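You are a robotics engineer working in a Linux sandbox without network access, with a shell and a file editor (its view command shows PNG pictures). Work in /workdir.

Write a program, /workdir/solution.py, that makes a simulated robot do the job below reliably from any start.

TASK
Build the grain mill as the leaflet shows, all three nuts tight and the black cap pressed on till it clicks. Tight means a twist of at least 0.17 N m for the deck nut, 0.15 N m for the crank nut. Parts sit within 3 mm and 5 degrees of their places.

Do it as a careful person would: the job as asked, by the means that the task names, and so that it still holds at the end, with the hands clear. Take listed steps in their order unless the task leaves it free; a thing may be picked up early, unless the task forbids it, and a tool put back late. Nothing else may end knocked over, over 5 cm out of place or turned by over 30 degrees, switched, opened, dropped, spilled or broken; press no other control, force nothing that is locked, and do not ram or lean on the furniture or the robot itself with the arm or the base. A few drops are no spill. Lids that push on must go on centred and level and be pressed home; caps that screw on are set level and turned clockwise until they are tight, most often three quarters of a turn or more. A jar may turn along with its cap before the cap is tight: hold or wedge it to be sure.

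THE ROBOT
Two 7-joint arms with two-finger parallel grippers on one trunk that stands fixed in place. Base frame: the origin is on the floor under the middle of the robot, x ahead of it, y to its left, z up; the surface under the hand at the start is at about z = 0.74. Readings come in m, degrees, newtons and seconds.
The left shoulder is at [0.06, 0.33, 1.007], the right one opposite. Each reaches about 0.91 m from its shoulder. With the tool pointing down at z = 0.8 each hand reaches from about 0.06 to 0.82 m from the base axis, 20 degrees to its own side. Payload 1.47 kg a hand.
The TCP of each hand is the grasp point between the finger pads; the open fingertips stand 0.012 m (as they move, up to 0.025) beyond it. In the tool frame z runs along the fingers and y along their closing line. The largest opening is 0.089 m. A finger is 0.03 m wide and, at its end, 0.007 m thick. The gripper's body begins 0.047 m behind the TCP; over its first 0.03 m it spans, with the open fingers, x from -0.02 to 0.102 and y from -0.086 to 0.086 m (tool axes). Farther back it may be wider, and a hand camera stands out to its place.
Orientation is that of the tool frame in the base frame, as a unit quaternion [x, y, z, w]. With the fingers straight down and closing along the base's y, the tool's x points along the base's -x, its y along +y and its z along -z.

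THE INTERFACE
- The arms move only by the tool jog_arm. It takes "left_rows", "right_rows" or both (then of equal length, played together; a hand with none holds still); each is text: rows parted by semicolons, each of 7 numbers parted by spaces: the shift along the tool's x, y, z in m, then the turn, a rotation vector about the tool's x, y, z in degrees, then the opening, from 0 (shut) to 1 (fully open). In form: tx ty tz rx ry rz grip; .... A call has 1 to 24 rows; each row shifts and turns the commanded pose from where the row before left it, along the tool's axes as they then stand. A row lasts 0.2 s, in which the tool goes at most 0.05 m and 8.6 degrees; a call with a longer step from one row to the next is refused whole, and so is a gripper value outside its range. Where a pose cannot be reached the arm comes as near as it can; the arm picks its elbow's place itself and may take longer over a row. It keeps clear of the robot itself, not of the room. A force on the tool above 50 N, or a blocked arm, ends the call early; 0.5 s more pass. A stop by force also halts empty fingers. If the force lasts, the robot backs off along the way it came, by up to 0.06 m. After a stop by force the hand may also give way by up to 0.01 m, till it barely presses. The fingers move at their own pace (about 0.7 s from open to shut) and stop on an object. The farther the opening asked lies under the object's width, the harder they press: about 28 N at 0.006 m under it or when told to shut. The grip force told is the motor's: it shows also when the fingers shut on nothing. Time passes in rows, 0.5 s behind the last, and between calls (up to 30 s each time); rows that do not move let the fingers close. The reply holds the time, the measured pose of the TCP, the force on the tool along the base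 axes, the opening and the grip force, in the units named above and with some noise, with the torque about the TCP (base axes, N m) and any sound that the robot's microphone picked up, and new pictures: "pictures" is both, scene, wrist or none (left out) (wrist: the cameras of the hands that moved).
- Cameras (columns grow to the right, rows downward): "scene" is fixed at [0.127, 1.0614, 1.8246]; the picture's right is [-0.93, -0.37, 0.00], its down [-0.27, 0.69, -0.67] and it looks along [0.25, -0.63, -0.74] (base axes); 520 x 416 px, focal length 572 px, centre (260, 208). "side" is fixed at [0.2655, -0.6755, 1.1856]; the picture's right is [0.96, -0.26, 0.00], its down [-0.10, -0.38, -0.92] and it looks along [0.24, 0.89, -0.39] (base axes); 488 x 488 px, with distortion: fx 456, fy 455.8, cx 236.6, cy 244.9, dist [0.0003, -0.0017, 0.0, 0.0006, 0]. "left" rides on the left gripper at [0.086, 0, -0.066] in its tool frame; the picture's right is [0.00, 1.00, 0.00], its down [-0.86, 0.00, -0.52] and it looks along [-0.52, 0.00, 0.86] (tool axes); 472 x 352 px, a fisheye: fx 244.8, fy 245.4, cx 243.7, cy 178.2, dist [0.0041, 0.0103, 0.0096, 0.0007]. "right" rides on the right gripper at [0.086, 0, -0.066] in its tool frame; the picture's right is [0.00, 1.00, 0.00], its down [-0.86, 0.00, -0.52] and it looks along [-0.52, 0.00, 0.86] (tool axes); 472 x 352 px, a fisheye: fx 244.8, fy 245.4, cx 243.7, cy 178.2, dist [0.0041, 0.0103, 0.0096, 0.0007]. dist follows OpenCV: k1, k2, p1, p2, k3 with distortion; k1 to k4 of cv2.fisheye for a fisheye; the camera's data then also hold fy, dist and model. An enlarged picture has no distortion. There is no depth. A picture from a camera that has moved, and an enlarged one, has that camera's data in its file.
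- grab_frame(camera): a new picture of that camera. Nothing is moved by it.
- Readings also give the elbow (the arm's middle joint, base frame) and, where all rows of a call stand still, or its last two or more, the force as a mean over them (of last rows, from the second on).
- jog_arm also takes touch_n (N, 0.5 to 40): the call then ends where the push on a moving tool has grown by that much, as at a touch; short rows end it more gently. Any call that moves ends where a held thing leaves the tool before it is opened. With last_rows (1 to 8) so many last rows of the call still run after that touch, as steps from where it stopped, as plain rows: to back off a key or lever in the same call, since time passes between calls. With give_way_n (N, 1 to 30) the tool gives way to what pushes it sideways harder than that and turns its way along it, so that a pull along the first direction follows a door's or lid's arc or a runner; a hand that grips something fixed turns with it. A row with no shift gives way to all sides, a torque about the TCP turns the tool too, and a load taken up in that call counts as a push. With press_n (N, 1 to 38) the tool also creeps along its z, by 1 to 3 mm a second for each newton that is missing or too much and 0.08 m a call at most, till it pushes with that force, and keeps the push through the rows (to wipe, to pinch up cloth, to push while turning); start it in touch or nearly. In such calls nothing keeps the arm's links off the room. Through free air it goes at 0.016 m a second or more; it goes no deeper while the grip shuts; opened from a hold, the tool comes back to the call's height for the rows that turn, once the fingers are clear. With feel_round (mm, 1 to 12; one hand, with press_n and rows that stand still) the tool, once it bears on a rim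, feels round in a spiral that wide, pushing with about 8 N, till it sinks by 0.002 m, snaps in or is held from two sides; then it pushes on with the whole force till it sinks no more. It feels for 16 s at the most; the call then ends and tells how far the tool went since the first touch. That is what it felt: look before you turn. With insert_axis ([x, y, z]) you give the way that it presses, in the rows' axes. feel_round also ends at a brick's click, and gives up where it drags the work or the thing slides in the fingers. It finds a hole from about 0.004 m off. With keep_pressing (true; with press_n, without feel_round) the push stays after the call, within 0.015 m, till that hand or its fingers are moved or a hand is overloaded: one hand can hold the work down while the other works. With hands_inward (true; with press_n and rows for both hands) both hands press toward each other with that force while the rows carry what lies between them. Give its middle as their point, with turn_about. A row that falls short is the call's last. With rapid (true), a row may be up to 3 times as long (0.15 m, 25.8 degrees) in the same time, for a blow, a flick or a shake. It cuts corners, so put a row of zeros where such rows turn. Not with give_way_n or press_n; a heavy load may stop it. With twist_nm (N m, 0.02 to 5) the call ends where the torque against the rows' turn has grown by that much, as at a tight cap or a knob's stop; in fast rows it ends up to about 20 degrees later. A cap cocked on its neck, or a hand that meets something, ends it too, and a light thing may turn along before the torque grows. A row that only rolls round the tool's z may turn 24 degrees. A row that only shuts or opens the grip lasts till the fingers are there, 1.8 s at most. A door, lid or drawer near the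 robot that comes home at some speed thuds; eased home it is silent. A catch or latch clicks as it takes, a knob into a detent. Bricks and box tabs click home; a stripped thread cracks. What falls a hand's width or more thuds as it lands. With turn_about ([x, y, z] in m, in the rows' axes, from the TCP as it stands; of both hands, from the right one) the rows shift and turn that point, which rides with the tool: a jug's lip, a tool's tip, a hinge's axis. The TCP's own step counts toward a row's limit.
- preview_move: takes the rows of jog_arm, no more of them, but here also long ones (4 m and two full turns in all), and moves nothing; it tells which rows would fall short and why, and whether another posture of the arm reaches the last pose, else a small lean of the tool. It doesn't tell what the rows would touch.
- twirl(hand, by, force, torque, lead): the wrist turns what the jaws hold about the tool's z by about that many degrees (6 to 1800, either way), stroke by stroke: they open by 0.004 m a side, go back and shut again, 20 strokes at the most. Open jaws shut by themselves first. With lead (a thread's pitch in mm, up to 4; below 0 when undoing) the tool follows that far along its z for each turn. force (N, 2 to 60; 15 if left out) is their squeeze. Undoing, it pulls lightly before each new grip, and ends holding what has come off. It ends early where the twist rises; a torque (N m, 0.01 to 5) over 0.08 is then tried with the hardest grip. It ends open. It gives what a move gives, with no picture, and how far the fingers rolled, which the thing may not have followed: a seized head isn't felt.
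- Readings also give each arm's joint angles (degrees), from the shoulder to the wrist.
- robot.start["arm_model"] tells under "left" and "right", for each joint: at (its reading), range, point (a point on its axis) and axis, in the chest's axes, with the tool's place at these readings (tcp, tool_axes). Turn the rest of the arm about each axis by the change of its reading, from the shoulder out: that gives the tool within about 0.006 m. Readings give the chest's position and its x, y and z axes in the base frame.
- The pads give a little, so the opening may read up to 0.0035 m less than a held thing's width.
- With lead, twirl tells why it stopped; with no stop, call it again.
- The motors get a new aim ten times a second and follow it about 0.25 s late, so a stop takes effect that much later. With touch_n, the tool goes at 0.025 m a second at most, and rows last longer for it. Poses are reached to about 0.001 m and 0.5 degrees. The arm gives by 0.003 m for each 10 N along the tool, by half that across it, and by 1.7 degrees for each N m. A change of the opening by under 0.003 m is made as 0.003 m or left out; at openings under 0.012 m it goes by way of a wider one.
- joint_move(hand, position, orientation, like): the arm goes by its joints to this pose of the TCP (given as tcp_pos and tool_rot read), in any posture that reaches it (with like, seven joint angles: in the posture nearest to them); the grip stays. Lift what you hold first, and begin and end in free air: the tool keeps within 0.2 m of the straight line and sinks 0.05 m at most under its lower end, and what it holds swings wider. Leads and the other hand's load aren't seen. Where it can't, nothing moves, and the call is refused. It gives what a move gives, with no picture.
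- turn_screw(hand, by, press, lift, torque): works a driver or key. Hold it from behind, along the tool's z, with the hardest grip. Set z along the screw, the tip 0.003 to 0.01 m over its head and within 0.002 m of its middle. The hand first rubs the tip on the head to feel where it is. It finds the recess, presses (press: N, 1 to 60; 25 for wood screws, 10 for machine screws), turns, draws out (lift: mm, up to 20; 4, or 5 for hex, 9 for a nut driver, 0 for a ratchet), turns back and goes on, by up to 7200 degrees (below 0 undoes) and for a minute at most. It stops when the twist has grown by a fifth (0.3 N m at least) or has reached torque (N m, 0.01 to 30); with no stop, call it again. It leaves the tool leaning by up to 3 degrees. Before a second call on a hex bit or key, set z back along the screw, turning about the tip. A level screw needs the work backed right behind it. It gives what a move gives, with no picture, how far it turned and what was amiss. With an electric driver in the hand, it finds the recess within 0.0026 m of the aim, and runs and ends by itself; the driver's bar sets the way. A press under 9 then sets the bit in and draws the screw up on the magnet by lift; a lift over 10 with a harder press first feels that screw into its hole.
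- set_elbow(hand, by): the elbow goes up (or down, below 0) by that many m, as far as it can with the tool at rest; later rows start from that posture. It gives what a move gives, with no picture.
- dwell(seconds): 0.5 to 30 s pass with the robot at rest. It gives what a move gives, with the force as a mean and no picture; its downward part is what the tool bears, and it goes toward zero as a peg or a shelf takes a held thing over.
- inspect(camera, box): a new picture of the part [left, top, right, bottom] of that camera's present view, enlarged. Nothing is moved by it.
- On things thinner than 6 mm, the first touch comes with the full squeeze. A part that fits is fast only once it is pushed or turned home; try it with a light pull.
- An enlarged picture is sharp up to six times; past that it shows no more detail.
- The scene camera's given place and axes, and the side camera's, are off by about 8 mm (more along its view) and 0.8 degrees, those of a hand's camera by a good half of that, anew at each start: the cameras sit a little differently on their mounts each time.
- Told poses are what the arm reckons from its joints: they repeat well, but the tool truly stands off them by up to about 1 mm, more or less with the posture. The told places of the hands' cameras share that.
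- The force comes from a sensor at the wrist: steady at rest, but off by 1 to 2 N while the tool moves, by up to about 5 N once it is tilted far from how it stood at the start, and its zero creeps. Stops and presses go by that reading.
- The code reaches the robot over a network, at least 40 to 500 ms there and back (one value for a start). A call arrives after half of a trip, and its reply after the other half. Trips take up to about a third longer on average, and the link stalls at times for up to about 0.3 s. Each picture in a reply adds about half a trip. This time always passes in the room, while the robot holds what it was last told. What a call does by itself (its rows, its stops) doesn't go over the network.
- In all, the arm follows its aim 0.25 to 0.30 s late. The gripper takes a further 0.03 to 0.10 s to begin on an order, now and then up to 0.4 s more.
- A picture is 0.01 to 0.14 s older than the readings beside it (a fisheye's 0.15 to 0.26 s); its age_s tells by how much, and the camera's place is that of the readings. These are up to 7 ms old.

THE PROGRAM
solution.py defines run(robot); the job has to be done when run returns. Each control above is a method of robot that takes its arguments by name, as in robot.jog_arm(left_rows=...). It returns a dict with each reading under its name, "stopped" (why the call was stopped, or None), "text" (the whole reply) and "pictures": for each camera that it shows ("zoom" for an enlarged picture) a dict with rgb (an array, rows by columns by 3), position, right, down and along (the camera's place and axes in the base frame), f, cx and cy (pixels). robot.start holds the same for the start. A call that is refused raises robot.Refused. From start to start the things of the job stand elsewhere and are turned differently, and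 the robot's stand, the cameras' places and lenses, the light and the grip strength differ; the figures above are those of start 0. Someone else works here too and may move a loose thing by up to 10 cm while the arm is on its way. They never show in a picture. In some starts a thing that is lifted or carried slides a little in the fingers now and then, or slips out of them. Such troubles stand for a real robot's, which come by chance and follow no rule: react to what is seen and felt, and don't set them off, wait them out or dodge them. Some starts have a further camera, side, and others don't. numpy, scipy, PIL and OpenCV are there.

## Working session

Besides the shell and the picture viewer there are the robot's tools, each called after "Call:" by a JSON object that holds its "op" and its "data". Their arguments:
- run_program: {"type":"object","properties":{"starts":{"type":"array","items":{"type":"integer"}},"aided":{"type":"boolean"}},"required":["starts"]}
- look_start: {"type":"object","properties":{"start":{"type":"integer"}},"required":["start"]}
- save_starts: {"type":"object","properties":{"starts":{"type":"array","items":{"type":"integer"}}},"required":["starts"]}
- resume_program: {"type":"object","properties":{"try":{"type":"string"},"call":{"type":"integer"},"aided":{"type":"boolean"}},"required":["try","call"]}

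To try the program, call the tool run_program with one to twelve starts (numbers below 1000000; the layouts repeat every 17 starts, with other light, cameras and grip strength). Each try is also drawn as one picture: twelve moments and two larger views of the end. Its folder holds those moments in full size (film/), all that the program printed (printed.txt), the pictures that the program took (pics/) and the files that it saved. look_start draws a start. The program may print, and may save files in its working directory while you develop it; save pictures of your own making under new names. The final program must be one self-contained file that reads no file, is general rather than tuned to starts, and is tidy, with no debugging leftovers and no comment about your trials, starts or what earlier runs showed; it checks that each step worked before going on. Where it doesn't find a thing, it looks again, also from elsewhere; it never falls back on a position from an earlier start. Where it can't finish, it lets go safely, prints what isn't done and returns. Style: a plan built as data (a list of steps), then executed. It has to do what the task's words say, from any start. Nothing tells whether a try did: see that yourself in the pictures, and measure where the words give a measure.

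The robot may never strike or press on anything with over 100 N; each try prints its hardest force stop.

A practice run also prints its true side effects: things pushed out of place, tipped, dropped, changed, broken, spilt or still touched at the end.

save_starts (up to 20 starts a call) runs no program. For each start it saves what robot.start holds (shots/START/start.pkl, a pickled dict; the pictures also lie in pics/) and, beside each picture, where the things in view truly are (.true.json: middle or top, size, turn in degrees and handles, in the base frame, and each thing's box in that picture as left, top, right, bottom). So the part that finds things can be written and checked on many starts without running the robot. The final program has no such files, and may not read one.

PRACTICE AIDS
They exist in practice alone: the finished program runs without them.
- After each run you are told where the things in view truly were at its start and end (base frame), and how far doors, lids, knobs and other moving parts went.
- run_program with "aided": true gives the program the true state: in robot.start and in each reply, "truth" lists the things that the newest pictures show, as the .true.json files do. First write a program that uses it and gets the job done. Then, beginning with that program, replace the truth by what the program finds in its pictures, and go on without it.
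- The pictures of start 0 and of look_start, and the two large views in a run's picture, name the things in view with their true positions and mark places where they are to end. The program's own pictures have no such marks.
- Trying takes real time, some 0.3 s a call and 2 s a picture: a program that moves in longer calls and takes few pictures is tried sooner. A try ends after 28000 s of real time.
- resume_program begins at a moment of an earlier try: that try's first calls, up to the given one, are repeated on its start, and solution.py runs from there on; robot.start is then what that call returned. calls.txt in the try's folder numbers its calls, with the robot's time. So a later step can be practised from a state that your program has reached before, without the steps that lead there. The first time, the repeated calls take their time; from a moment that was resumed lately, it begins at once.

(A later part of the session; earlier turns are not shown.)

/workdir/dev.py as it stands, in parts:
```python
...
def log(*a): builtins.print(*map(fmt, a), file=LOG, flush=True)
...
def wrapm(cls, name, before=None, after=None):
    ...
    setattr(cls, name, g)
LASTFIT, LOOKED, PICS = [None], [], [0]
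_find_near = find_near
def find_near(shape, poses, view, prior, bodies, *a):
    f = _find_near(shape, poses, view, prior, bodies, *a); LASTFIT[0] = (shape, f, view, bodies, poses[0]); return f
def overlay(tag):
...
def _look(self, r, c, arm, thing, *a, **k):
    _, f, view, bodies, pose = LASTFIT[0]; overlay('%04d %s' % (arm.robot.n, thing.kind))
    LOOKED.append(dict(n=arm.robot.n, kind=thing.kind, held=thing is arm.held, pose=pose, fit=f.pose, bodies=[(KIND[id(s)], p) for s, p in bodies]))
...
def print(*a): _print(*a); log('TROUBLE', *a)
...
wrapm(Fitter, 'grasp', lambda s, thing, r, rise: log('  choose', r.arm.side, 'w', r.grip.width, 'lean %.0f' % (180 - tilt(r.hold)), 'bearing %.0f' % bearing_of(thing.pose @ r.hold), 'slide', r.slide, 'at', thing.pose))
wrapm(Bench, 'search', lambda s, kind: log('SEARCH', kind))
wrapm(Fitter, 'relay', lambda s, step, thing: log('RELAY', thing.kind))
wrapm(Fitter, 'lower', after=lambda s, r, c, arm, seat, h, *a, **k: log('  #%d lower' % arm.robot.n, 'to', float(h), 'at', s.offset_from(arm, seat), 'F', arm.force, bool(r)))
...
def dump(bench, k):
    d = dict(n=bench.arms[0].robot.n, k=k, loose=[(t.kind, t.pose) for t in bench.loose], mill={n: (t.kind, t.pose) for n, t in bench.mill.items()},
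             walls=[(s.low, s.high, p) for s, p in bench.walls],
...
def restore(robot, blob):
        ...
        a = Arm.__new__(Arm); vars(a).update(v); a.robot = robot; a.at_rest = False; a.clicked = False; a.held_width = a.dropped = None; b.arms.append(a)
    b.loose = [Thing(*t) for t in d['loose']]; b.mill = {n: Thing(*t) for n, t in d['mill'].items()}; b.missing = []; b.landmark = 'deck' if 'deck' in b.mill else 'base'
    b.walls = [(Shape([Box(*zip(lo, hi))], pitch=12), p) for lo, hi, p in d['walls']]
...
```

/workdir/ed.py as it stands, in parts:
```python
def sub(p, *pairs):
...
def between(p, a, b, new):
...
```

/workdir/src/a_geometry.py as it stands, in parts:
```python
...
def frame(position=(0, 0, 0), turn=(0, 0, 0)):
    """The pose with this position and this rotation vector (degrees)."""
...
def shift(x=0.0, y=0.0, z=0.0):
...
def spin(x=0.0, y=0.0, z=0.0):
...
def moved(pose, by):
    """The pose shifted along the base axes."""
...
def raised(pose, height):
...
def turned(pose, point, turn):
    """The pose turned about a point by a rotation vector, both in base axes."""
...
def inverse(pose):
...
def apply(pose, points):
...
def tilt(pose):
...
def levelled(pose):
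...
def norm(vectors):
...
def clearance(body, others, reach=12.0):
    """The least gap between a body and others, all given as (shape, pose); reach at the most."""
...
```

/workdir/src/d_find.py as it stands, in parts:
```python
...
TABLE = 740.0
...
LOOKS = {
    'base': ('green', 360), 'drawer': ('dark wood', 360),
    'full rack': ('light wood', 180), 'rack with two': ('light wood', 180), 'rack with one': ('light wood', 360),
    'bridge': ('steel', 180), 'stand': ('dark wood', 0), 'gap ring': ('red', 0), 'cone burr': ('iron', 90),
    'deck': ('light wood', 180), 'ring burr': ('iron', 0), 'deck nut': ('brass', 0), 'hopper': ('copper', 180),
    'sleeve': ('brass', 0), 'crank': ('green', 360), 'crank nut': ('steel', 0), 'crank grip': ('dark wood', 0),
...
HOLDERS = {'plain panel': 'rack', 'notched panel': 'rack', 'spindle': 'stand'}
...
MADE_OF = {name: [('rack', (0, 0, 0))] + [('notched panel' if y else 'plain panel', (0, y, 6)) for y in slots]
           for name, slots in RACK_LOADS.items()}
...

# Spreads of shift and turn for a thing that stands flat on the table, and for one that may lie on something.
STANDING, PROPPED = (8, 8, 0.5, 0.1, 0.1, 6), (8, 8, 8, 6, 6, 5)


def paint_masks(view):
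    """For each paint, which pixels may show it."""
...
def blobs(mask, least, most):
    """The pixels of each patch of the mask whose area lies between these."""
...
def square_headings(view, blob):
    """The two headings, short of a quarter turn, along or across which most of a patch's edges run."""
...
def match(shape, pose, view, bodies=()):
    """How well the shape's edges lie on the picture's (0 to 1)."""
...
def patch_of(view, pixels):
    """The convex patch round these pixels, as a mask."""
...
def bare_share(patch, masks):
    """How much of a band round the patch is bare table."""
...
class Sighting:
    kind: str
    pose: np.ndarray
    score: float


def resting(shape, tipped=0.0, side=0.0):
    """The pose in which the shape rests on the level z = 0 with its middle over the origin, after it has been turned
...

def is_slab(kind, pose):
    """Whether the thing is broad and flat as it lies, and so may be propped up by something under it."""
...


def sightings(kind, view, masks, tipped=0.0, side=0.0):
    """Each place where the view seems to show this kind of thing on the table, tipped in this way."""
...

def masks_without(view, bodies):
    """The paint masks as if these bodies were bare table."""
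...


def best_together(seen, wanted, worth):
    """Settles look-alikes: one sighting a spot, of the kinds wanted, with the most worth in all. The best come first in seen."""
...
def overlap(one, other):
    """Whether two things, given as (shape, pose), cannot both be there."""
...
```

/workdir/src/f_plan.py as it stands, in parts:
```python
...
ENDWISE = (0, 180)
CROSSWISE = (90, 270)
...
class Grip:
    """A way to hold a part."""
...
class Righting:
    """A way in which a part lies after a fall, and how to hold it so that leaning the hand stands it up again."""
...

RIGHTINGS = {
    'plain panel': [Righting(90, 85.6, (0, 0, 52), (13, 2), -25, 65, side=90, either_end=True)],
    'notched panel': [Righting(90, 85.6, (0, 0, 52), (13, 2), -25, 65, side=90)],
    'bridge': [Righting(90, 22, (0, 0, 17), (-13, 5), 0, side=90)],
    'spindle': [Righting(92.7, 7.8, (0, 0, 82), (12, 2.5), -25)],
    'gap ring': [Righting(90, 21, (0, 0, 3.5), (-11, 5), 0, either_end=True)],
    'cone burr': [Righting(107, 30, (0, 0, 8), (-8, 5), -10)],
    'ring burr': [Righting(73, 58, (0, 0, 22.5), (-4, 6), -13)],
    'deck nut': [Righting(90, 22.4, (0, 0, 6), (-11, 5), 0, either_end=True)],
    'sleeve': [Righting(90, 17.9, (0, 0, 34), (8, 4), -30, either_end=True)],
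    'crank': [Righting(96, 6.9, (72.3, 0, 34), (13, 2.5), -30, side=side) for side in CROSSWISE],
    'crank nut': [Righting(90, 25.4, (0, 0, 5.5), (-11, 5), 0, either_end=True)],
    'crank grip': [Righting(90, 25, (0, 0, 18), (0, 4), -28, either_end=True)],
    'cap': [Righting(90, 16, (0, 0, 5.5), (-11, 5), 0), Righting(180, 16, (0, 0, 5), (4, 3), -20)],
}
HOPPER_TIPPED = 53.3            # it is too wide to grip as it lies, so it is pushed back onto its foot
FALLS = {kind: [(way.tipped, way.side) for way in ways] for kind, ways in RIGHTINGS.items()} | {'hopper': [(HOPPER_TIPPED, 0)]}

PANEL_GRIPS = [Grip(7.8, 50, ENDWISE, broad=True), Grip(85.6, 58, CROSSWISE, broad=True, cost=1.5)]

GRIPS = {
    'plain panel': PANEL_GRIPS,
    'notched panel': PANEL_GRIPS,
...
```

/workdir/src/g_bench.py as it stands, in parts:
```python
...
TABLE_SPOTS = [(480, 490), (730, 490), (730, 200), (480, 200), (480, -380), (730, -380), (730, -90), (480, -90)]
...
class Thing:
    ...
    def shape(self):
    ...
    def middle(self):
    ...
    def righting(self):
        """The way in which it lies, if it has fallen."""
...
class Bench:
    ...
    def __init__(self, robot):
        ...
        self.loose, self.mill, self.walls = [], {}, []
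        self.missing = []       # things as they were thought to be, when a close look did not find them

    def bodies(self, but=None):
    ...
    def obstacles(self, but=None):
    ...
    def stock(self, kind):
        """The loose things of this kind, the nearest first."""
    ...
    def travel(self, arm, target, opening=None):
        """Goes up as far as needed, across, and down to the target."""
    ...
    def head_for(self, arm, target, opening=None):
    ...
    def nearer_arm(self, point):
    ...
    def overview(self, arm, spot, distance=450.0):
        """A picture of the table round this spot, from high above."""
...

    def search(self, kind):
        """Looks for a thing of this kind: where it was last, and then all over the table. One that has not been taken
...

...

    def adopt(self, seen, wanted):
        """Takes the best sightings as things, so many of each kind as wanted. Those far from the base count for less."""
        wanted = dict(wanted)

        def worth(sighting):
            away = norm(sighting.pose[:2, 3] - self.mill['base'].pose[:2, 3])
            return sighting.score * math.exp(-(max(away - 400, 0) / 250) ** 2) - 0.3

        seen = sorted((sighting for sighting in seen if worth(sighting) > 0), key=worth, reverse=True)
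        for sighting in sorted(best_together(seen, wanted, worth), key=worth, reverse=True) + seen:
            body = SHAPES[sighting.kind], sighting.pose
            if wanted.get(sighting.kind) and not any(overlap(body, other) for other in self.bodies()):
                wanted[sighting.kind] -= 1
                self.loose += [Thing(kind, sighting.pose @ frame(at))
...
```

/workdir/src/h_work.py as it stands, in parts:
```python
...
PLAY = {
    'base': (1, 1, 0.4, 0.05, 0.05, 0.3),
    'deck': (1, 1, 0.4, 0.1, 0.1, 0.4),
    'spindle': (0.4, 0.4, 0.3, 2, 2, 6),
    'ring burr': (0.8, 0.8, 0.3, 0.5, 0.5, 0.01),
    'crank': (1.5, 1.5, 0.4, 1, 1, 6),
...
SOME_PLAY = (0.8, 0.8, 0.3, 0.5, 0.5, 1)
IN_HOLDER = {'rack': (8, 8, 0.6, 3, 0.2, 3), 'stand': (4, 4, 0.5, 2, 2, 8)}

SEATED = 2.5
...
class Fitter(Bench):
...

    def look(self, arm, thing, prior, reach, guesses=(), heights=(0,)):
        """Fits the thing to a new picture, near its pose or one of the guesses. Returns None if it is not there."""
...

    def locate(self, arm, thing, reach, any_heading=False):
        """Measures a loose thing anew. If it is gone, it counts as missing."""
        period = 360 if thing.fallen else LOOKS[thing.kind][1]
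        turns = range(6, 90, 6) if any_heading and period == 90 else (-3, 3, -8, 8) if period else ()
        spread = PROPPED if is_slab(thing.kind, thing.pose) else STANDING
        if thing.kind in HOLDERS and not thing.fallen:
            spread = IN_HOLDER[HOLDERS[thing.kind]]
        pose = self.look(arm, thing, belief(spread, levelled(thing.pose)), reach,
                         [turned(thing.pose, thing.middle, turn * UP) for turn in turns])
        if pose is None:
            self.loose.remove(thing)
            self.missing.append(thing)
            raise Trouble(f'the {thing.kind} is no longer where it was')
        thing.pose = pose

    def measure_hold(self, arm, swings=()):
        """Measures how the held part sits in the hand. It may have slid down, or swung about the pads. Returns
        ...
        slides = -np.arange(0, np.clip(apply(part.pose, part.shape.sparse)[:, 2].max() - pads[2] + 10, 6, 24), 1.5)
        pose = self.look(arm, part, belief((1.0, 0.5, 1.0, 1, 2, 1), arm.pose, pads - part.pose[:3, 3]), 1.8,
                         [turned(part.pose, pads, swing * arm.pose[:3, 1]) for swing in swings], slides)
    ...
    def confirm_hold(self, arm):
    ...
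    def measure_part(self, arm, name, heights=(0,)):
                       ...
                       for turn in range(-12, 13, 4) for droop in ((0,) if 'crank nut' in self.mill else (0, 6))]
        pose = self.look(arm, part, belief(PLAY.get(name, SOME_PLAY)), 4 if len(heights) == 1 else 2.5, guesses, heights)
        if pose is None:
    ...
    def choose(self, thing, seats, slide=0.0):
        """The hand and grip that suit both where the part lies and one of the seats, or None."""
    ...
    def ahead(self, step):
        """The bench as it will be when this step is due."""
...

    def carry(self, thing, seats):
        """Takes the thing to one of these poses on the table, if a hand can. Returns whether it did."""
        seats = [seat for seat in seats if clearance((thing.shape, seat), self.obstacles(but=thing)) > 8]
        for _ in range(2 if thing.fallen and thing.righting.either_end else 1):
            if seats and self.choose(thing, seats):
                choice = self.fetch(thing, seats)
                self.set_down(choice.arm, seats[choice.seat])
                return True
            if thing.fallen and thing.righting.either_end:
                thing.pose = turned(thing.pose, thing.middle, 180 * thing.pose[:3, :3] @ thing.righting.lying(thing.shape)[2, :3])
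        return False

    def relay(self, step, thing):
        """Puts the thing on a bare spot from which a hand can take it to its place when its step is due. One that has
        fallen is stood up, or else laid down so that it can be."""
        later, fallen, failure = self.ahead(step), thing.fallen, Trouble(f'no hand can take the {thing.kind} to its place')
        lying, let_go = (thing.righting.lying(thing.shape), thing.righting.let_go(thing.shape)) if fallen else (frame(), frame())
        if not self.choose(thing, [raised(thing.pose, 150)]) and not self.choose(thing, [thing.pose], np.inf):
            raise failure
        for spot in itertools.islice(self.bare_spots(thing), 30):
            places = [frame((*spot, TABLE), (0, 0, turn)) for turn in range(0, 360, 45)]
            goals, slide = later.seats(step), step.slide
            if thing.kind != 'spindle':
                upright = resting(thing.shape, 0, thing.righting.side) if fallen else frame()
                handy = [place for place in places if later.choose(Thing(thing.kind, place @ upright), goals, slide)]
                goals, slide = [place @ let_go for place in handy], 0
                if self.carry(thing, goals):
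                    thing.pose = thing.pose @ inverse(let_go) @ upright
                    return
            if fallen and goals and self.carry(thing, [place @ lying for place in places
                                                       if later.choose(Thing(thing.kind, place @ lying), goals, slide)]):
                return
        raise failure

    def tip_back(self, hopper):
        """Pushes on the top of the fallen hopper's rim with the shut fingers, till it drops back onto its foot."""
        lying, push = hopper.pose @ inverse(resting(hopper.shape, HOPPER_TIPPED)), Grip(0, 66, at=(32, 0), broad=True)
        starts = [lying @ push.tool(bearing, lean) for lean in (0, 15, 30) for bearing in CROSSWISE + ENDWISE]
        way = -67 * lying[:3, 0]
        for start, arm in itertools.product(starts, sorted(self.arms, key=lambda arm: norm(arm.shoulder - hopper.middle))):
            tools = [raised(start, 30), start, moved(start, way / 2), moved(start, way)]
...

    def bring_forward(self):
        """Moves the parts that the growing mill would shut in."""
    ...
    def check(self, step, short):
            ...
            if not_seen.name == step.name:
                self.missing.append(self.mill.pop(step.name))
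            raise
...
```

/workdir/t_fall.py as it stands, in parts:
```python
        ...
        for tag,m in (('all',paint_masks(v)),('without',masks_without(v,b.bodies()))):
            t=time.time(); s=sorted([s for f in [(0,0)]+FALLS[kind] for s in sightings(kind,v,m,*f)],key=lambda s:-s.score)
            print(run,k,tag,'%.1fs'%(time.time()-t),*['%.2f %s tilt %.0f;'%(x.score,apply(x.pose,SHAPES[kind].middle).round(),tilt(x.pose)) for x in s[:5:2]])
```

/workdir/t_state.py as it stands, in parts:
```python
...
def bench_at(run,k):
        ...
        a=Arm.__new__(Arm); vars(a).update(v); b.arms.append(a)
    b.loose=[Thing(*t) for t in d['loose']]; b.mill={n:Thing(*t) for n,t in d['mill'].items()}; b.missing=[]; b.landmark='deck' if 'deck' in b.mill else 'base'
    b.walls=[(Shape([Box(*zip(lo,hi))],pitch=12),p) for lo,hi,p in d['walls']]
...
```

```bash
cd /workdir && cat ed.py
python - <<'EOF'
from ed import sub, between
# --- finding
sub('src/d_find.py', '''# Spreads of shift and turn for a thing that stands flat on the table, and for one that may lie on something.
STANDING, PROPPED = (8, 8, 0.5, 0.1, 0.1, 6), (8, 8, 8, 6, 6, 5)
''', '''# Spreads of shift and turn for a thing that stands flat on the table, one that lies on something, and one in a holder.
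STANDING, PROPPED = (8, 8, 0.5, 0.1, 0.1, 6), (8, 8, 8, 6, 6, 5)
IN_HOLDER = {'rack': (8, 8, 0.6, 3, 0.2, 3), 'stand': (4, 4, 0.5, 2, 2, 8)}
''')
sub('src/d_find.py', '''    pose: np.ndarray
    score: float

''', '''    pose: np.ndarray
    spread: tuple
    score: float

''')
between('src/d_find.py', 'def is_slab(', 'def masks_without(', '''def sightings(kind, view, masks, tipped=0.0, side=0.0, dropped=False):
    """Each place where the view seems to show this kind of thing on the table, tipped in this way. The deck, and
    anything large that was dropped, may be propped up by something under it."""
    shape, (paint, period) = SHAPES[kind], LOOKS[kind]
    rest = resting(shape, tipped, side)
    scale = view.scale(view.on_level(view.centre, TABLE))
    extent = np.ptp(apply(rest, shape.sparse), axis=0) / scale
    footprint = extent[0] * extent[1]
    slack = 1 + int(shape.radius / scale > 30) + int(shape.radius / scale > 70)
    spreads = [PROPPED] if kind == 'deck' else [STANDING, PROPPED] if dropped and shape.radius > 35 else [STANDING]

    def rated(pose, spread):
        pose = fit_edges(shape, pose, view, belief(spread), widths=(slack + 1,) * 2 * slack + (1.5, 1, 1)).pose
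        outline = view.project(apply(pose, shape.sparse))
        patch = patch_of(view, outline)
        painted = masks[paint][patch > 0].mean() if patch.any() else 0.0
        score = match(shape, pose, view) * math.sqrt(painted * view.shows(outline).mean()) * bare_share(patch, masks)
        return Sighting(kind, pose, spread, score * (1 if spread is spreads[0] else 0.9))

    found = []
    for blob in blobs(masks[paint], 0.15 * footprint, 2.5 * footprint + extent[0] * extent[2]):
        x, y, _ = view.on_level(blob.mean(0), TABLE + apply(rest, shape.middle)[2])
        if not view.shows(blob.mean(0), 0.4 * shape.radius / scale) or bare_share(patch_of(view, blob), masks) < 0.15:
            continue
        turns = [first + quarter for first in square_headings(view, blob) for quarter in range(0, 360 if tipped % 180 else period, 90)]
        turns += range(0, 360, 12) if tipped % 180 else []
        shifts = grid(5 + 0.4 * shape.radius, slack * scale)
        tries = [best_shift(shape, frame((x, y, TABLE), (0, 0, turn)) @ rest, view, shifts, slack) for turn in turns or [0]]
        found += [rated(pose, spread) for pose, score in sorted(tries, key=lambda entry: -entry[1])[:4] if score > 0.35
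                  for spread in spreads]
    return found


''')
# --- plan
between('src/f_plan.py', 'RIGHTINGS = {', 'PANEL_GRIPS', '''RIGHTINGS = {
    'plain panel': [Righting(90, 85.6, (0, 0, 52), (13, 2), -25, 65, side=90, either_end=True)],
    'notched panel': [Righting(90, 85.6, (0, 0, 52), (13, 2), -25, 65, side=90)],
    'drawer': [Righting(90, 7.7, (0, -37.15, 52), (0, 8), -30, side=side) for side in ENDWISE],
    'bridge': [Righting(90, 22, (0, 0, 17), (-13, 5), 0, side=90), Righting(180, 21.1, (0, 0, 4), (8, 4), -25, side=90)],
    'spindle': [Righting(92.7, 7.8, (0, 0, 82), (12, 2.5), -25)],
    'gap ring': [Righting(90, 21, (0, 0, 3.5), (-11, 5), 0, either_end=True)],
    'cone burr': [Righting(107, 30, (0, 0, 8), (-8, 5), -10), Righting(180, 34, (0, 0, 2), (4, 7), -25)],
    'ring burr': [Righting(73, 58, (0, 0, 22.5), (-4, 6), -13), Righting(180, 46.9, (0, 0, 7), (8, 5), -30)],
    'deck nut': [Righting(90, 22.4, (0, 0, 6), (-11, 5), 0, either_end=True)],
    'hopper': [Righting(180, 40, (0, 0, 4), (12, 2), -30)],
    'sleeve': [Righting(90, 17.9, (0, 0, 34), (8, 4), -30, either_end=True)],
    'crank': [Righting(96, 6.9, (72.3, 0, 34), (13, 2.5), -30, side=side) for side in CROSSWISE],
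    'crank nut': [Righting(90, 25.4, (0, 0, 5.5), (-11, 5), 0, either_end=True)],
    'crank grip': [Righting(90, 25, (0, 0, 18), (0, 4), -28, either_end=True)],
    'cap': [Righting(90, 16, (0, 0, 5.5), (-11, 5), 0), Righting(180, 16, (0, 0, 5), (4, 3), -20)],
}
HOPPER_TIPPED = 53.3            # on its side it is too wide to grip, so it is pushed back onto its foot
FALLS = {kind: [(way.tipped, way.side) for way in ways] for kind, ways in RIGHTINGS.items()}
FALLS['hopper'].append((HOPPER_TIPPED, 0))

''')
# --- bench
sub('src/g_bench.py', '''    pose: np.ndarray
    origin:''', '''    pose: np.ndarray
    spread: tuple = STANDING    # how far it may stand off that pose
    origin:''')
sub('src/g_bench.py', '''        self.missing = []       # things as they were thought to be, when a close look did not find them
''', '''        self.lost = {}          # for each kind, the thing that went out of sight last
        self.phantoms = []      # things as they were thought to be, when a close look did not find them
''')
between('src/g_bench.py', '    def search(self, kind):', '    def adopt(', '''    def lose(self, thing):
        self.loose = [other for other in self.loose if other is not thing]
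        self.lost[thing.kind] = thing

    def search(self, kind):
        """Looks for a thing of this kind: where it was last, and then all over the table. One that has not been taken
        out of its rack or stand is sought together with that."""
        last = self.lost.get(kind, self.mill['base'])
        sought, seen = kind, []
        if kind in HOLDERS and last.origin is None:
            sought = HOLDERS[kind]
            self.loose = [thing for thing in self.loose if HOLDERS.get(thing.kind, thing.kind) != sought]
        if sought == 'rack':
            sought = list(RACK_LOADS)[sum(part.kind in HOLDERS for part in self.mill.values())]
        for spot in [last.middle[:2]] + sorted(TABLE_SPOTS, key=lambda spot: norm(spot - last.middle[:2])):
            view = self.overview(self.nearer_arm(spot), spot)
            for masks, fall in itertools.product((paint_masks(view), masks_without(view, self.bodies())), [(0, 0)] + FALLS.get(sought, [])):
                seen += filter(self.credible, sightings(sought, view, masks, *fall, dropped=last.origin is not None))
            if any(self.worth(sighting) > 0.25 for sighting in seen):
                break
        self.adopt(seen, {sought: 1})
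        for thing in self.stock(kind):
            thing.origin = last.origin
        if not self.stock(kind):
            self.phantoms = []
            raise Trouble(f'the {kind} is nowhere to be seen')

    def has_room(self, sighting):
        return not any(overlap((SHAPES[sighting.kind], sighting.pose), other) for other in self.bodies())

    def credible(self, sighting):
        return self.worth(sighting) > 0 and self.has_room(sighting) and not any(
            thing.kind == sighting.kind and norm(thing.pose[:3, 3] - sighting.pose[:3, 3]) < 4
            and abs(tilt(thing.pose) - tilt(sighting.pose)) < 45 for thing in self.phantoms)

    def worth(self, sighting):
        """Above 0 for a sighting that is worth a closer look. Those far from the base count for less."""
        away = norm(sighting.pose[:2, 3] - self.mill['base'].pose[:2, 3])
        return sighting.score * math.exp(-(max(away - 400, 0) / 250) ** 2) - 0.3

''')
s=open('src/g_bench.py').read(); s=s[:s.index('    def adopt(')]+'''    def adopt(self, seen, wanted):
        """Takes the best sightings as things, so many of each kind as wanted."""
        wanted = dict(wanted)
        seen = sorted((sighting for sighting in seen if self.worth(sighting) > 0), key=self.worth, reverse=True)
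        for sighting in sorted(best_together(seen, wanted, self.worth), key=self.worth, reverse=True) + seen:
            if wanted.get(sighting.kind) and self.has_room(sighting):
                wanted[sighting.kind] -= 1
                if sighting.kind in MADE_OF:
                    self.loose += [Thing(kind, sighting.pose @ frame(at), IN_HOLDER[HOLDERS.get(kind, kind)])
                                   for kind, at in MADE_OF[sighting.kind]]
                else:
                    self.loose.append(Thing(sighting.kind, sighting.pose, sighting.spread))
'''
open('src/g_bench.py','w').write(s)
# --- work
sub('src/h_work.py', "IN_HOLDER = {'rack': (8, 8, 0.6, 3, 0.2, 3), 'stand': (4, 4, 0.5, 2, 2, 8)}\n", '')
between('src/h_work.py', '    def locate(', '    def measure_hold(', '''    def locate(self, arm, thing, reach, any_heading=False):
        """Measures a loose thing anew. If it is gone, it counts as lost."""
        period = 360 if 45 < tilt(thing.pose) < 135 else LOOKS[thing.kind][1]
        turns = range(6, 90, 6) if any_heading and period == 90 else (-3, 3, -8, 8) if period else ()
        pose = self.look(arm, thing, belief(thing.spread, levelled(thing.pose)), reach,
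                         [turned(thing.pose, thing.middle, turn * UP) for turn in turns])
        if pose is None:
            self.lose(thing)
            self.phantoms.append(thing)
            raise Trouble(f'the {thing.kind} is no longer where it was')
        thing.pose = pose

''')
between('src/h_work.py', '    def carry(', '    def bring_forward(', '''    def carry(self, thing, seats):
        """Takes the thing to one of these poses on the table, if a hand can. Returns whether it did."""
        seats = [seat for seat in seats if clearance((thing.shape, seat), self.obstacles(but=thing)) > 8]
        reversible = thing.fallen and thing.righting.either_end
        drop = 12 if tilt(thing.pose) > 135 else 0
        for _ in range(1 + reversible):
            if seats and self.choose(thing, seats, drop):
                choice = self.fetch(thing, seats, drop)
                self.set_down(choice.arm, raised(seats[choice.seat], choice.slide))
                thing.pose, thing.spread = seats[choice.seat], STANDING
                return True
            if reversible:
                thing.pose = turned(thing.pose, thing.middle, 180 * thing.pose[:3, :3] @ thing.righting.lying(thing.shape)[2, :3])
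        return False

    def relay(self, step, thing):
        """Puts the thing on a bare spot from which a hand can take it to its place when its step is due. One that has
        fallen is stood up, or else laid down so that it can be; the spindle goes to its place as it lies."""
        later, failure = self.ahead(step), Trouble(f'no hand can take the {thing.kind} to its place')
        lying = let_go = upright = frame()
        if thing.fallen:
            way = thing.righting
            lying, let_go, upright = way.lying(thing.shape), way.let_go(thing.shape), resting(thing.shape, 0, way.side)
        if not self.choose(thing, [raised(thing.pose, 150)]) and not self.choose(thing, [thing.pose], np.inf):
            raise failure
        for spot in itertools.islice(self.bare_spots(thing), 30):
            places = [frame((*spot, TABLE), (0, 0, turn)) for turn in range(0, 360, 45)]
            goals, slide = later.seats(step), step.slide
            if thing.kind != 'spindle':
                goals, slide = [place @ let_go for place in places
                                if later.choose(Thing(thing.kind, place @ upright), goals, slide)], 12
                if self.carry(thing, goals):
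                    thing.pose = thing.pose @ inverse(let_go) @ upright
                    if tilt(let_go) > 45:
                        self.lose(thing)
                    return
            if thing.fallen and goals and self.carry(thing, [place @ lying for place in places
                                                             if later.choose(Thing(thing.kind, place @ lying), goals, slide)]):
                return
        raise failure

    def tip_back(self, hopper):
        """Pushes on the top of the fallen hopper's rim with the shut fingers, till it drops back onto its foot."""
        lying, push = hopper.pose @ inverse(resting(hopper.shape, HOPPER_TIPPED)), Grip(0, 66, at=(32, 0), broad=True)
        starts = [lying @ push.tool(bearing, lean) for lean in (0, 15, 30) for bearing in CROSSWISE + ENDWISE]
        way = -67 * lying[:3, 0]
        for start, arm in itertools.product(starts, sorted(self.arms, key=lambda arm: norm(arm.shoulder - hopper.middle))):
            tools = [raised(start, 30), start, moved(start, way / 2), moved(start, way)]
            if arm.strain(tools).max() < 2 and all(clearance(body, self.obstacles(but=hopper)) > 5
                                                   for tool in tools for body in hand_bodies(tool, 0)):
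                self.head_for(arm, tools[0], 0)
                arm.move(*tools[1:], step=6, touch_n=6)
                arm.move(raised(arm.aim, 40))
                return self.lose(hopper)
        raise Trouble('no hand can tip the hopper back')

    def supply(self, step):
        """A part that a hand can take to the step's place. One is sought, stood up and moved till that is so."""
        for _ in range(6):
            if not self.stock(step.kind):
                self.search(step.kind)
            things = self.stock(step.kind)
            for thing in things:
                if (step.kind == 'spindle' or not thing.fallen) and self.choose(thing, self.seats(step), step.slide):
                    return thing
            if step.kind == 'hopper' and 45 < tilt(things[0].pose) < 135:
                self.tip_back(things[0])
            else:
                self.relay(step, things[0])
        raise Trouble(f'the {step.kind} cannot be brought within reach')

''')
sub('src/h_work.py', "self.missing.append(self.mill.pop(step.name))", "self.lose(self.mill.pop(step.name))")
sub('src/h_work.py', '''        else:
            self.missing.append(thing)
        self.release(arm)''', '''        else:
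            self.lose(thing)
        self.release(arm)''')
sub('dev.py', "b.missing = [];", "b.lost = {}; b.phantoms = [];")
sub('dev.py', "loose=[(t.kind, t.pose) for t in bench.loose]", "loose=[(t.kind, t.pose, t.spread) for t in bench.loose]")
sub('t_state.py', "b.missing=[];", "b.lost={}; b.phantoms=[];")
EOF
grep -n "missing\|is_slab" src/*.py; sed -i 's/for s in sightings(kind,v,m,\*f)\]/for s in sightings(kind,v,m,*f,dropped=True)]/' t_fall.py; cat data.py | head -12; python build.py 20; python t_fall.py
```

```text
def sub(p, *pairs):
    s=open(p).read()
    for a,b in zip(pairs[::2],pairs[1::2]):
        assert s.count(a)==1,(p,a,s.count(a))
        s=s.replace(a,b)
    open(p,'w').write(s)
def between(p, a, b, new):
    s=open(p).read(); i=s.index(a); j=s.index(b,i) if b else len(s)
    open(p,'w').write(s[:i]+new+s[j:])
import pickle, json, glob, sys, time
for _f in sorted(glob.glob('src/[a-y]_*.py')):
    if 'v0' not in _f: exec(open(_f).read())
from montage import montage
np.set_printoptions(suppress=True, linewidth=200, precision=2)
def shots(n, tag):
    return [s for s in pickle.load(open(f'runs/{"011" if n < 8 else "012"}_start{n}/shots.pkl', 'rb')) if s['tag'] == tag]
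def truth(n):
    T = {}
    for f in glob.glob(f'shots/{n}/pics/*.true.json'):
        for x in json.load(open(f))['things']: T[(x['name'], tuple(x['centre']))] = x
    return list(T.values())
plain panel    90 take lean 25 table 2.7 1.0 self 1.7 0.2 -0.8 | put lean 65 tipped 0 table 24.9 25.5 | carry 1.7/-0.8 1.7/-0.8 1.7/-0.8 1.7/-0.8
notched panel  90 take lean 25 table 2.7 1.0 self 1.7 0.2 -0.8 | put lean 65 tipped 0 table 24.9 25.5 | carry 1.7/-0.8 1.7/-0.8 1.7/-0.8 1.7/-0.8
drawer         90 take lean 30 table 21.4 21.6 self 4.3 0.1 -0.9 | put lean 60 tipped 0 table 30.0 30.0 | carry 6.1/-0.9 -2.8/-2.8 6.1/-0.9 2.6/-0.9
drawer         90 take lean 30 table 21.4 21.6 self 4.0 0.1 -0.9 | put lean 60 tipped 0 table 30.0 30.0 | carry 6.1/-0.9 -2.8/-2.8 6.1/-0.9 2.6/-0.9
bridge         90 take lean 0 table 6.5 6.0 self 2.5 0.0 -1.0 | put lean 60 tipped 30 table 15.1 15.2 | carry -4.1/-4.0 -4.6/-5.0 -4.1/-4.0 -5.4/-5.1
bridge         180 take lean 25 table 9.3 8.9 self -5.7 -5.2 -5.2 | put lean 60 tipped 95 table -10.4 -10.4 | carry -3.4/-3.5 -4.9/-4.6 -3.4/-3.5 -4.9/-4.6
spindle        92.7 take lean 25 table 1.0 1.2 self 6.1 0.1 -0.9 | put lean 60 tipped 8 table 30.0 30.0 | carry 6.1/-0.9 6.1/-0.9 6.1/-0.9 6.1/-0.9
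gap ring       90 take lean 0 table 6.0 5.5 self 6.0 0.0 -1.0 | put lean 60 tipped 30 table 1.4 1.5 | carry 6.0/-1.0 6.0/-1.0 6.0/-1.0 6.0/-1.0
cone burr      107 take lean 10 table 6.3 5.3 self 3.3 -0.9 -0.9 | put lean 60 tipped 37 table 7.5 7.7 | carry 3.5/-3.4 2.7/-3.0 3.5/-3.4 3.2/-3.3
cone burr      180 take lean 25 table 8.7 7.6 self 5.5 -0.5 -1.5 | put lean 60 tipped 95 table -3.6 -3.3 | carry 5.5/-1.5 5.5/-1.5 5.5/-1.5 5.5/-1.5
ring burr      73 take lean 13 table 21.4 18.7 self 6.0 0.0 -1.0 | put lean 60 tipped 0 table 9.1 9.7 | carry 6.0/-1.0 6.0/-1.0 6.0/-1.0 6.0/-1.0
ring burr      180 take lean 30 table 14.2 12.5 self 3.5 0.1 -0.9 | put lean 60 tipped 90 table 5.7 6.2 | carry 6.0/-0.9 4.3/-0.9 6.0/-0.9 4.7/-0.9
deck nut       90 take lean 0 table 6.8 6.2 self 5.8 -0.1 -1.1 | put lean 60 tipped 30 table 3.8 3.9 | carry 5.9/-1.1 5.8/-1.1 5.9/-1.1 5.8/-1.1
hopper         180 take lean 30 table 30.0 30.0 self 5.6 0.0 -1.0 | put lean 60 tipped 90 table 21.7 22.1 | carry 2.9/-1.0 4.0/-1.0 2.9/-1.0 4.0/-1.0
sleeve         90 take lean 30 table 1.8 1.5 self 6.1 0.1 -0.9 | put lean 60 tipped 0 table 11.2 11.3 | carry 6.1/-0.9 6.1/-0.9 6.1/-0.9 6.1/-0.9
crank          96 take lean 30 table 4.9 5.2 self 1.5 -0.6 -1.0 | put lean 60 tipped 6 table 8.6 8.5 | carry 3.6/-0.9 3.1/-0.9 3.6/-0.9 -0.2/-2.1
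crank          96 take lean 30 table 4.9 5.2 self 1.5 -0.6 -1.0 | put lean 60 tipped 6 table 8.6 8.5 | carry 3.6/-0.9 3.1/-0.9 3.6/-0.9 -0.2/-2.1
crank nut      90 take lean 0 table 8.4 7.7 self 5.8 -0.2 -1.2 | put lean 60 tipped 30 table 4.1 4.3 | carry 5.8/-1.2 5.8/-1.2 5.8/-1.2 5.8/-1.2
crank grip     90 take lean 28 table 2.1 1.5 self 4.2 0.0 -1.0 | put lean 60 tipped 2 table 2.4 2.6 | carry 5.2/-1.0 4.1/-1.0 5.2/-1.0 4.0/-1.0
cap            90 take lean 0 table 3.2 3.0 self 3.0 0.0 -0.9 | put lean 60 tipped 30 table 1.9 1.9 | carry 3.9/-0.9 3.0/-0.9 3.9/-0.9 4.1/-0.9
cap            180 take lean 20 table 2.3 2.1 self 3.0 0.0 -1.0 | put lean 60 tipped 100 table -9.9 -9.9 | carry 4.9/-0.9 3.1/-1.0 4.9/-0.9 3.1/-1.0
048_start1 79 all 2.2s 0.74 [605. 122. 744.] tilt 90; 0.73 [605. 122. 744.] tilt 90; 0.68 [606. 122. 741.] tilt 92;
048_start1 79 without 0.8s 0.74 [605. 122. 744.] tilt 90; 0.73 [605. 122. 744.] tilt 90; 0.68 [606. 122. 741.] tilt 92;
048_start1 83 all 2.3s 0.77 [605. 121. 744.] tilt 90; 0.77 [605. 121. 744.] tilt 90; 0.70 [605. 121. 740.] tilt 88;
048_start1 83 without 0.8s 0.77 [605. 121. 744.] tilt 90; 0.77 [605. 121. 744.] tilt 90; 0.70 [605. 121. 740.] tilt 88;
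048_start1 93 all 1.9s 0.53 [710. 370. 777.] tilt 0; 0.43 [709. 370. 777.] tilt 0; 0.32 [639. 358. 778.] tilt 0;
048_start1 93 without 0.1s 0.32 [547. 390. 780.] tilt 3; 0.23 [546. 386. 777.] tilt 0;
048_start11 539 all 2.6s 0.61 [ 486. -256.  764.] tilt 180; 0.59 [ 486. -256.  764.] tilt 180; 0.56 [ 486. -256.  764.] tilt 180;
048_start11 539 without 2.5s 0.70 [ 486. -255.  764.] tilt 180; 0.67 [ 486. -256.  764.] tilt 180; 0.64 [ 487. -252.  771.] tilt 174;
048_start11 548 all 2.4s 0.62 [ 487. -254.  763.] tilt 180; 0.62 [ 487. -254.  763.] tilt 180; 0.58 [ 487. -253.  769.] tilt 175;
048_start11 548 without 2.1s 0.73 [ 487. -254.  763.] tilt 180; 0.72 [ 487. -254.  763.] tilt 180; 0.69 [ 487. -252.  769.] tilt 174;
048_start11 556 all 2.5s 0.62 [ 487. -254.  763.] tilt 180; 0.61 [ 487. -254.  763.] tilt 180; 0.59 [ 486. -252.  769.] tilt 174;
048_start11 556 without 2.5s 0.72 [ 487. -254.  763.] tilt 180; 0.72 [ 486. -254.  763.] tilt 180; 0.69 [ 486. -252.  769.] tilt 174;
```

```bash
cd /workdir && python - <<'EOF'
from ed import sub, between
sub('src/f_plan.py', ", Righting(180, 21.1, (0, 0, 4), (8, 4), -25, side=90)]", "]")
between('src/h_work.py', '    def look(', '    def measure_hold(', '''    def look(self, arm, thing, priors, reach, guesses=(), heights=(0,)):
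        """Fits the thing to a new picture, near its pose or one of the guesses. A second prior counts where it gives
        a clearly better fit. Returns None if the thing is not there."""
        view = arm.picture(np.concatenate([apply(raised(thing.pose, h), thing.shape.sparse) for h in (min(heights), max(heights))]))
        bodies = self.bodies(but=thing)
        if arm.held and arm.held is not thing:
            bodies.append((arm.held.shape, view.tool @ arm.in_hand))
        axes = arm.pose[:3, [0, 2]] if thing is arm.held else np.eye(3)[:, :2]
        fits = [find_near(thing.shape, [thing.pose, *guesses], view, prior, bodies, reach, axes, heights) for prior in priors]
        fit = max(fits, key=lambda fit: fit.support * (1 if fit is fits[0] else 0.9))
        return fit.pose if fit.support > 0.35 else None

    def locate(self, arm, thing, reach, any_heading=False):
        """Measures a loose thing anew. If it is gone, it counts as lost."""
        period = 360 if 45 < tilt(thing.pose) < 135 else LOOKS[thing.kind][1]
        turns = range(6, 90, 6) if any_heading and period == 90 else (-3, 3, -8, 8) if period else ()
        spreads = [thing.spread, PROPPED] if thing.origin is not None and thing.shape.radius > LARGE else [thing.spread]
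        pose = self.look(arm, thing, [belief(spread, levelled(thing.pose)) for spread in spreads], reach,
                         [turned(thing.pose, thing.middle, turn * UP) for turn in turns])
        if pose is None:
            self.lose(thing)
            self.phantoms.append(thing)
            raise Trouble(f'the {thing.kind} is no longer where it was')
        thing.pose = pose

''')
sub('src/h_work.py', "belief((1.0, 0.5, 1.0, 1, 2, 1), arm.pose, pads - part.pose[:3, 3]), 1.8,", "[belief((1.0, 0.5, 1.0, 1, 2, 1), arm.pose, pads - part.pose[:3, 3])], 1.8,")
sub('src/h_work.py', "belief(PLAY.get(name, SOME_PLAY)), 4 if", "[belief(PLAY.get(name, SOME_PLAY))], 4 if")
sub('src/d_find.py', "shape.radius > 35", "shape.radius > LARGE")
sub('src/d_find.py', "IN_HOLDER = {", "LARGE = 45      # from this radius on, one picture tells whether a thing lies flat\nIN_HOLDER = {")
sub('dev.py', "    _, f, view, bodies, pose = LASTFIT[0]; overlay(", "    if r is not None and r is not LASTFIT[0][1].pose: LASTFIT[0] = LASTFIT[1]\n    _, f, view, bodies, pose = LASTFIT[0]; overlay(",
    "LASTFIT, LOOKED, PICS = [None], [], [0]", "LASTFIT, LOOKED, PICS = [None, None], [], [0]",
    "; LASTFIT[0] = (shape, f, view, bodies, poses[0]); return f", "; LASTFIT[:] = (shape, f, view, bodies, poses[0]), LASTFIT[0]; return f",
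    "wrapm(Bench, 'search', lambda s, kind: log('SEARCH', kind))", "wrapm(Bench, 'search', lambda s, kind: log('SEARCH', kind), lambda s, r, c, kind: log('FOUND', *[t.pose for t in s.stock(kind)]))\nwrapm(Fitter, 'tip_back', lambda s, h: log('TIPBACK', h.pose))",
    "log('RELAY', thing.kind)", "log('RELAY', thing.kind, thing.pose)")
EOF
cat > x_drop.py <<'EOF'

TESTS = [('back panel', 0), ('left panel', 0), ('drawer', 0), ('drawer', 1), ('bridge', 1), ('spindle', 0), ('gap ring', 1), ('cone burr', 0), ('cone burr', 1),
         ('ring burr', 1), ('ring burr', 2), ('hopper', 1), ('hopper', 2), ('sleeve', 0), ('crank', 1), ('crank grip', 1), ('cap', 1), ('cap', 2), ('crank nut', 1), ('back panel', 0), ('sleeve', 1), ('crank grip', 0)]
def force_drop(bench, step, mode, rng):
    thing = bench.stock(step.kind)[0]
    spot = list(itertools.islice(bench.bare_spots(replace(thing, kind='deck')), 12)); spot = spot[rng.integers(len(spot))]
    seats = [frame((*spot, TABLE + 120), (0, 0, t)) for t in rng.permutation(np.arange(0, 360, 45))[:4]]
    choice = bench.fetch(thing, seats); arm = choice.arm
    bench.travel(arm, seats[choice.seat] @ inverse(arm.in_hand))
    if mode:
        tools = [tool_pose((*spot, TABLE + (130 if mode == 1 else 150)), arm.azimuth(seats[0]) + b, 88) for b in (0, 25, -25, 50, -50)]
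        tool = min(tools[:3] if mode == 2 else rng.permutation(tools), key=lambda t: arm.strain(t) > 1.5)
        bench.travel(arm, tool)
        if mode == 2:
            arm.follow([tool @ spin(z=k * 8) for k in range(1, 21)])
            arm.follow([arm.aim @ spin(y=-k * 6) for k in range(1, 1)] + [arm.aim])
        else: arm.move(raised(tool, -45))
    log('FORCED', step.kind, mode, arm.pose @ arm.in_hand)
    thing.pose = arm.pose @ arm.in_hand; arm.held = None; arm.jaws(FULL_OPENING); bench.lose(thing)
    arm.move(raised(arm.aim @ shift(z=-40), 40))
    if mode == 2: arm.follow([arm.aim @ spin(z=-k * 8) for k in range(1, 21)])
def recover(bench, step):
    step = replace(step, turns=bench.turns(step))
    thing = bench.supply(step); choice = bench.fetch(thing, bench.seats(step), step.slide)
    bench.view_mill = lambda *a, **k: None
    bench.travel(choice.arm, choice.arm.within_reach(raised(bench.seats(step)[choice.seat], 110) @ inverse(choice.arm.in_hand))); bench.confirm_hold(choice.arm)
    log('  held as', choice.arm.held.pose)
def extra(bench, robot):
    rng = np.random.default_rng(int(1e4 * abs(sum(robot.start['left_tcp_pos']))) + SEED); done = set(); real = bench.mill
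    for name, mode in [TESTS[i] for i in rng.permutation(len(TESTS))]:
        if name in done or len(done) >= COUNT: continue
        done.add(name); step = steps_named(name)[0]; n = robot.n
        log('TEST', name, mode, '#%d' % n); bench.mill = real
        try: bench.clear_hands(); force_drop(bench, step, mode, rng)
        except (Trouble, IndexError, ValueError) as e: log('RESULT', name, mode, 'no drop', e); continue
        bench.mill = bench.ahead(step).mill
        ok = carry_out(bench, Task('recover ' + name, recover, (step,)))
        log('RESULT', name, mode, ok, robot.n - n)
    bench.mill = real; bench.clear_hands()
SEED, COUNT = 0, 4
EOF
python build.py 0 x_drop.py && python -c "import solution" && python - <<'EOF'
from data import *
print({k:round(s.radius) for k,s in SHAPES.items()})
EOF
```

```text
{'base': 121, 'plain panel': 57, 'notched panel': 57, 'drawer': 76, 'bridge': 54, 'spindle': 62, 'gap ring': 15, 'cone burr': 27, 'deck': 85, 'ring burr': 43, 'deck nut': 17, 'hopper': 70, 'sleeve': 28, 'crank': 54, 'crank nut': 19, 'crank grip': 23, 'cap': 13, 'rack': 63, 'stand': 35, 'full rack': 78, 'rack with two': 78, 'rack with one': 78}
```

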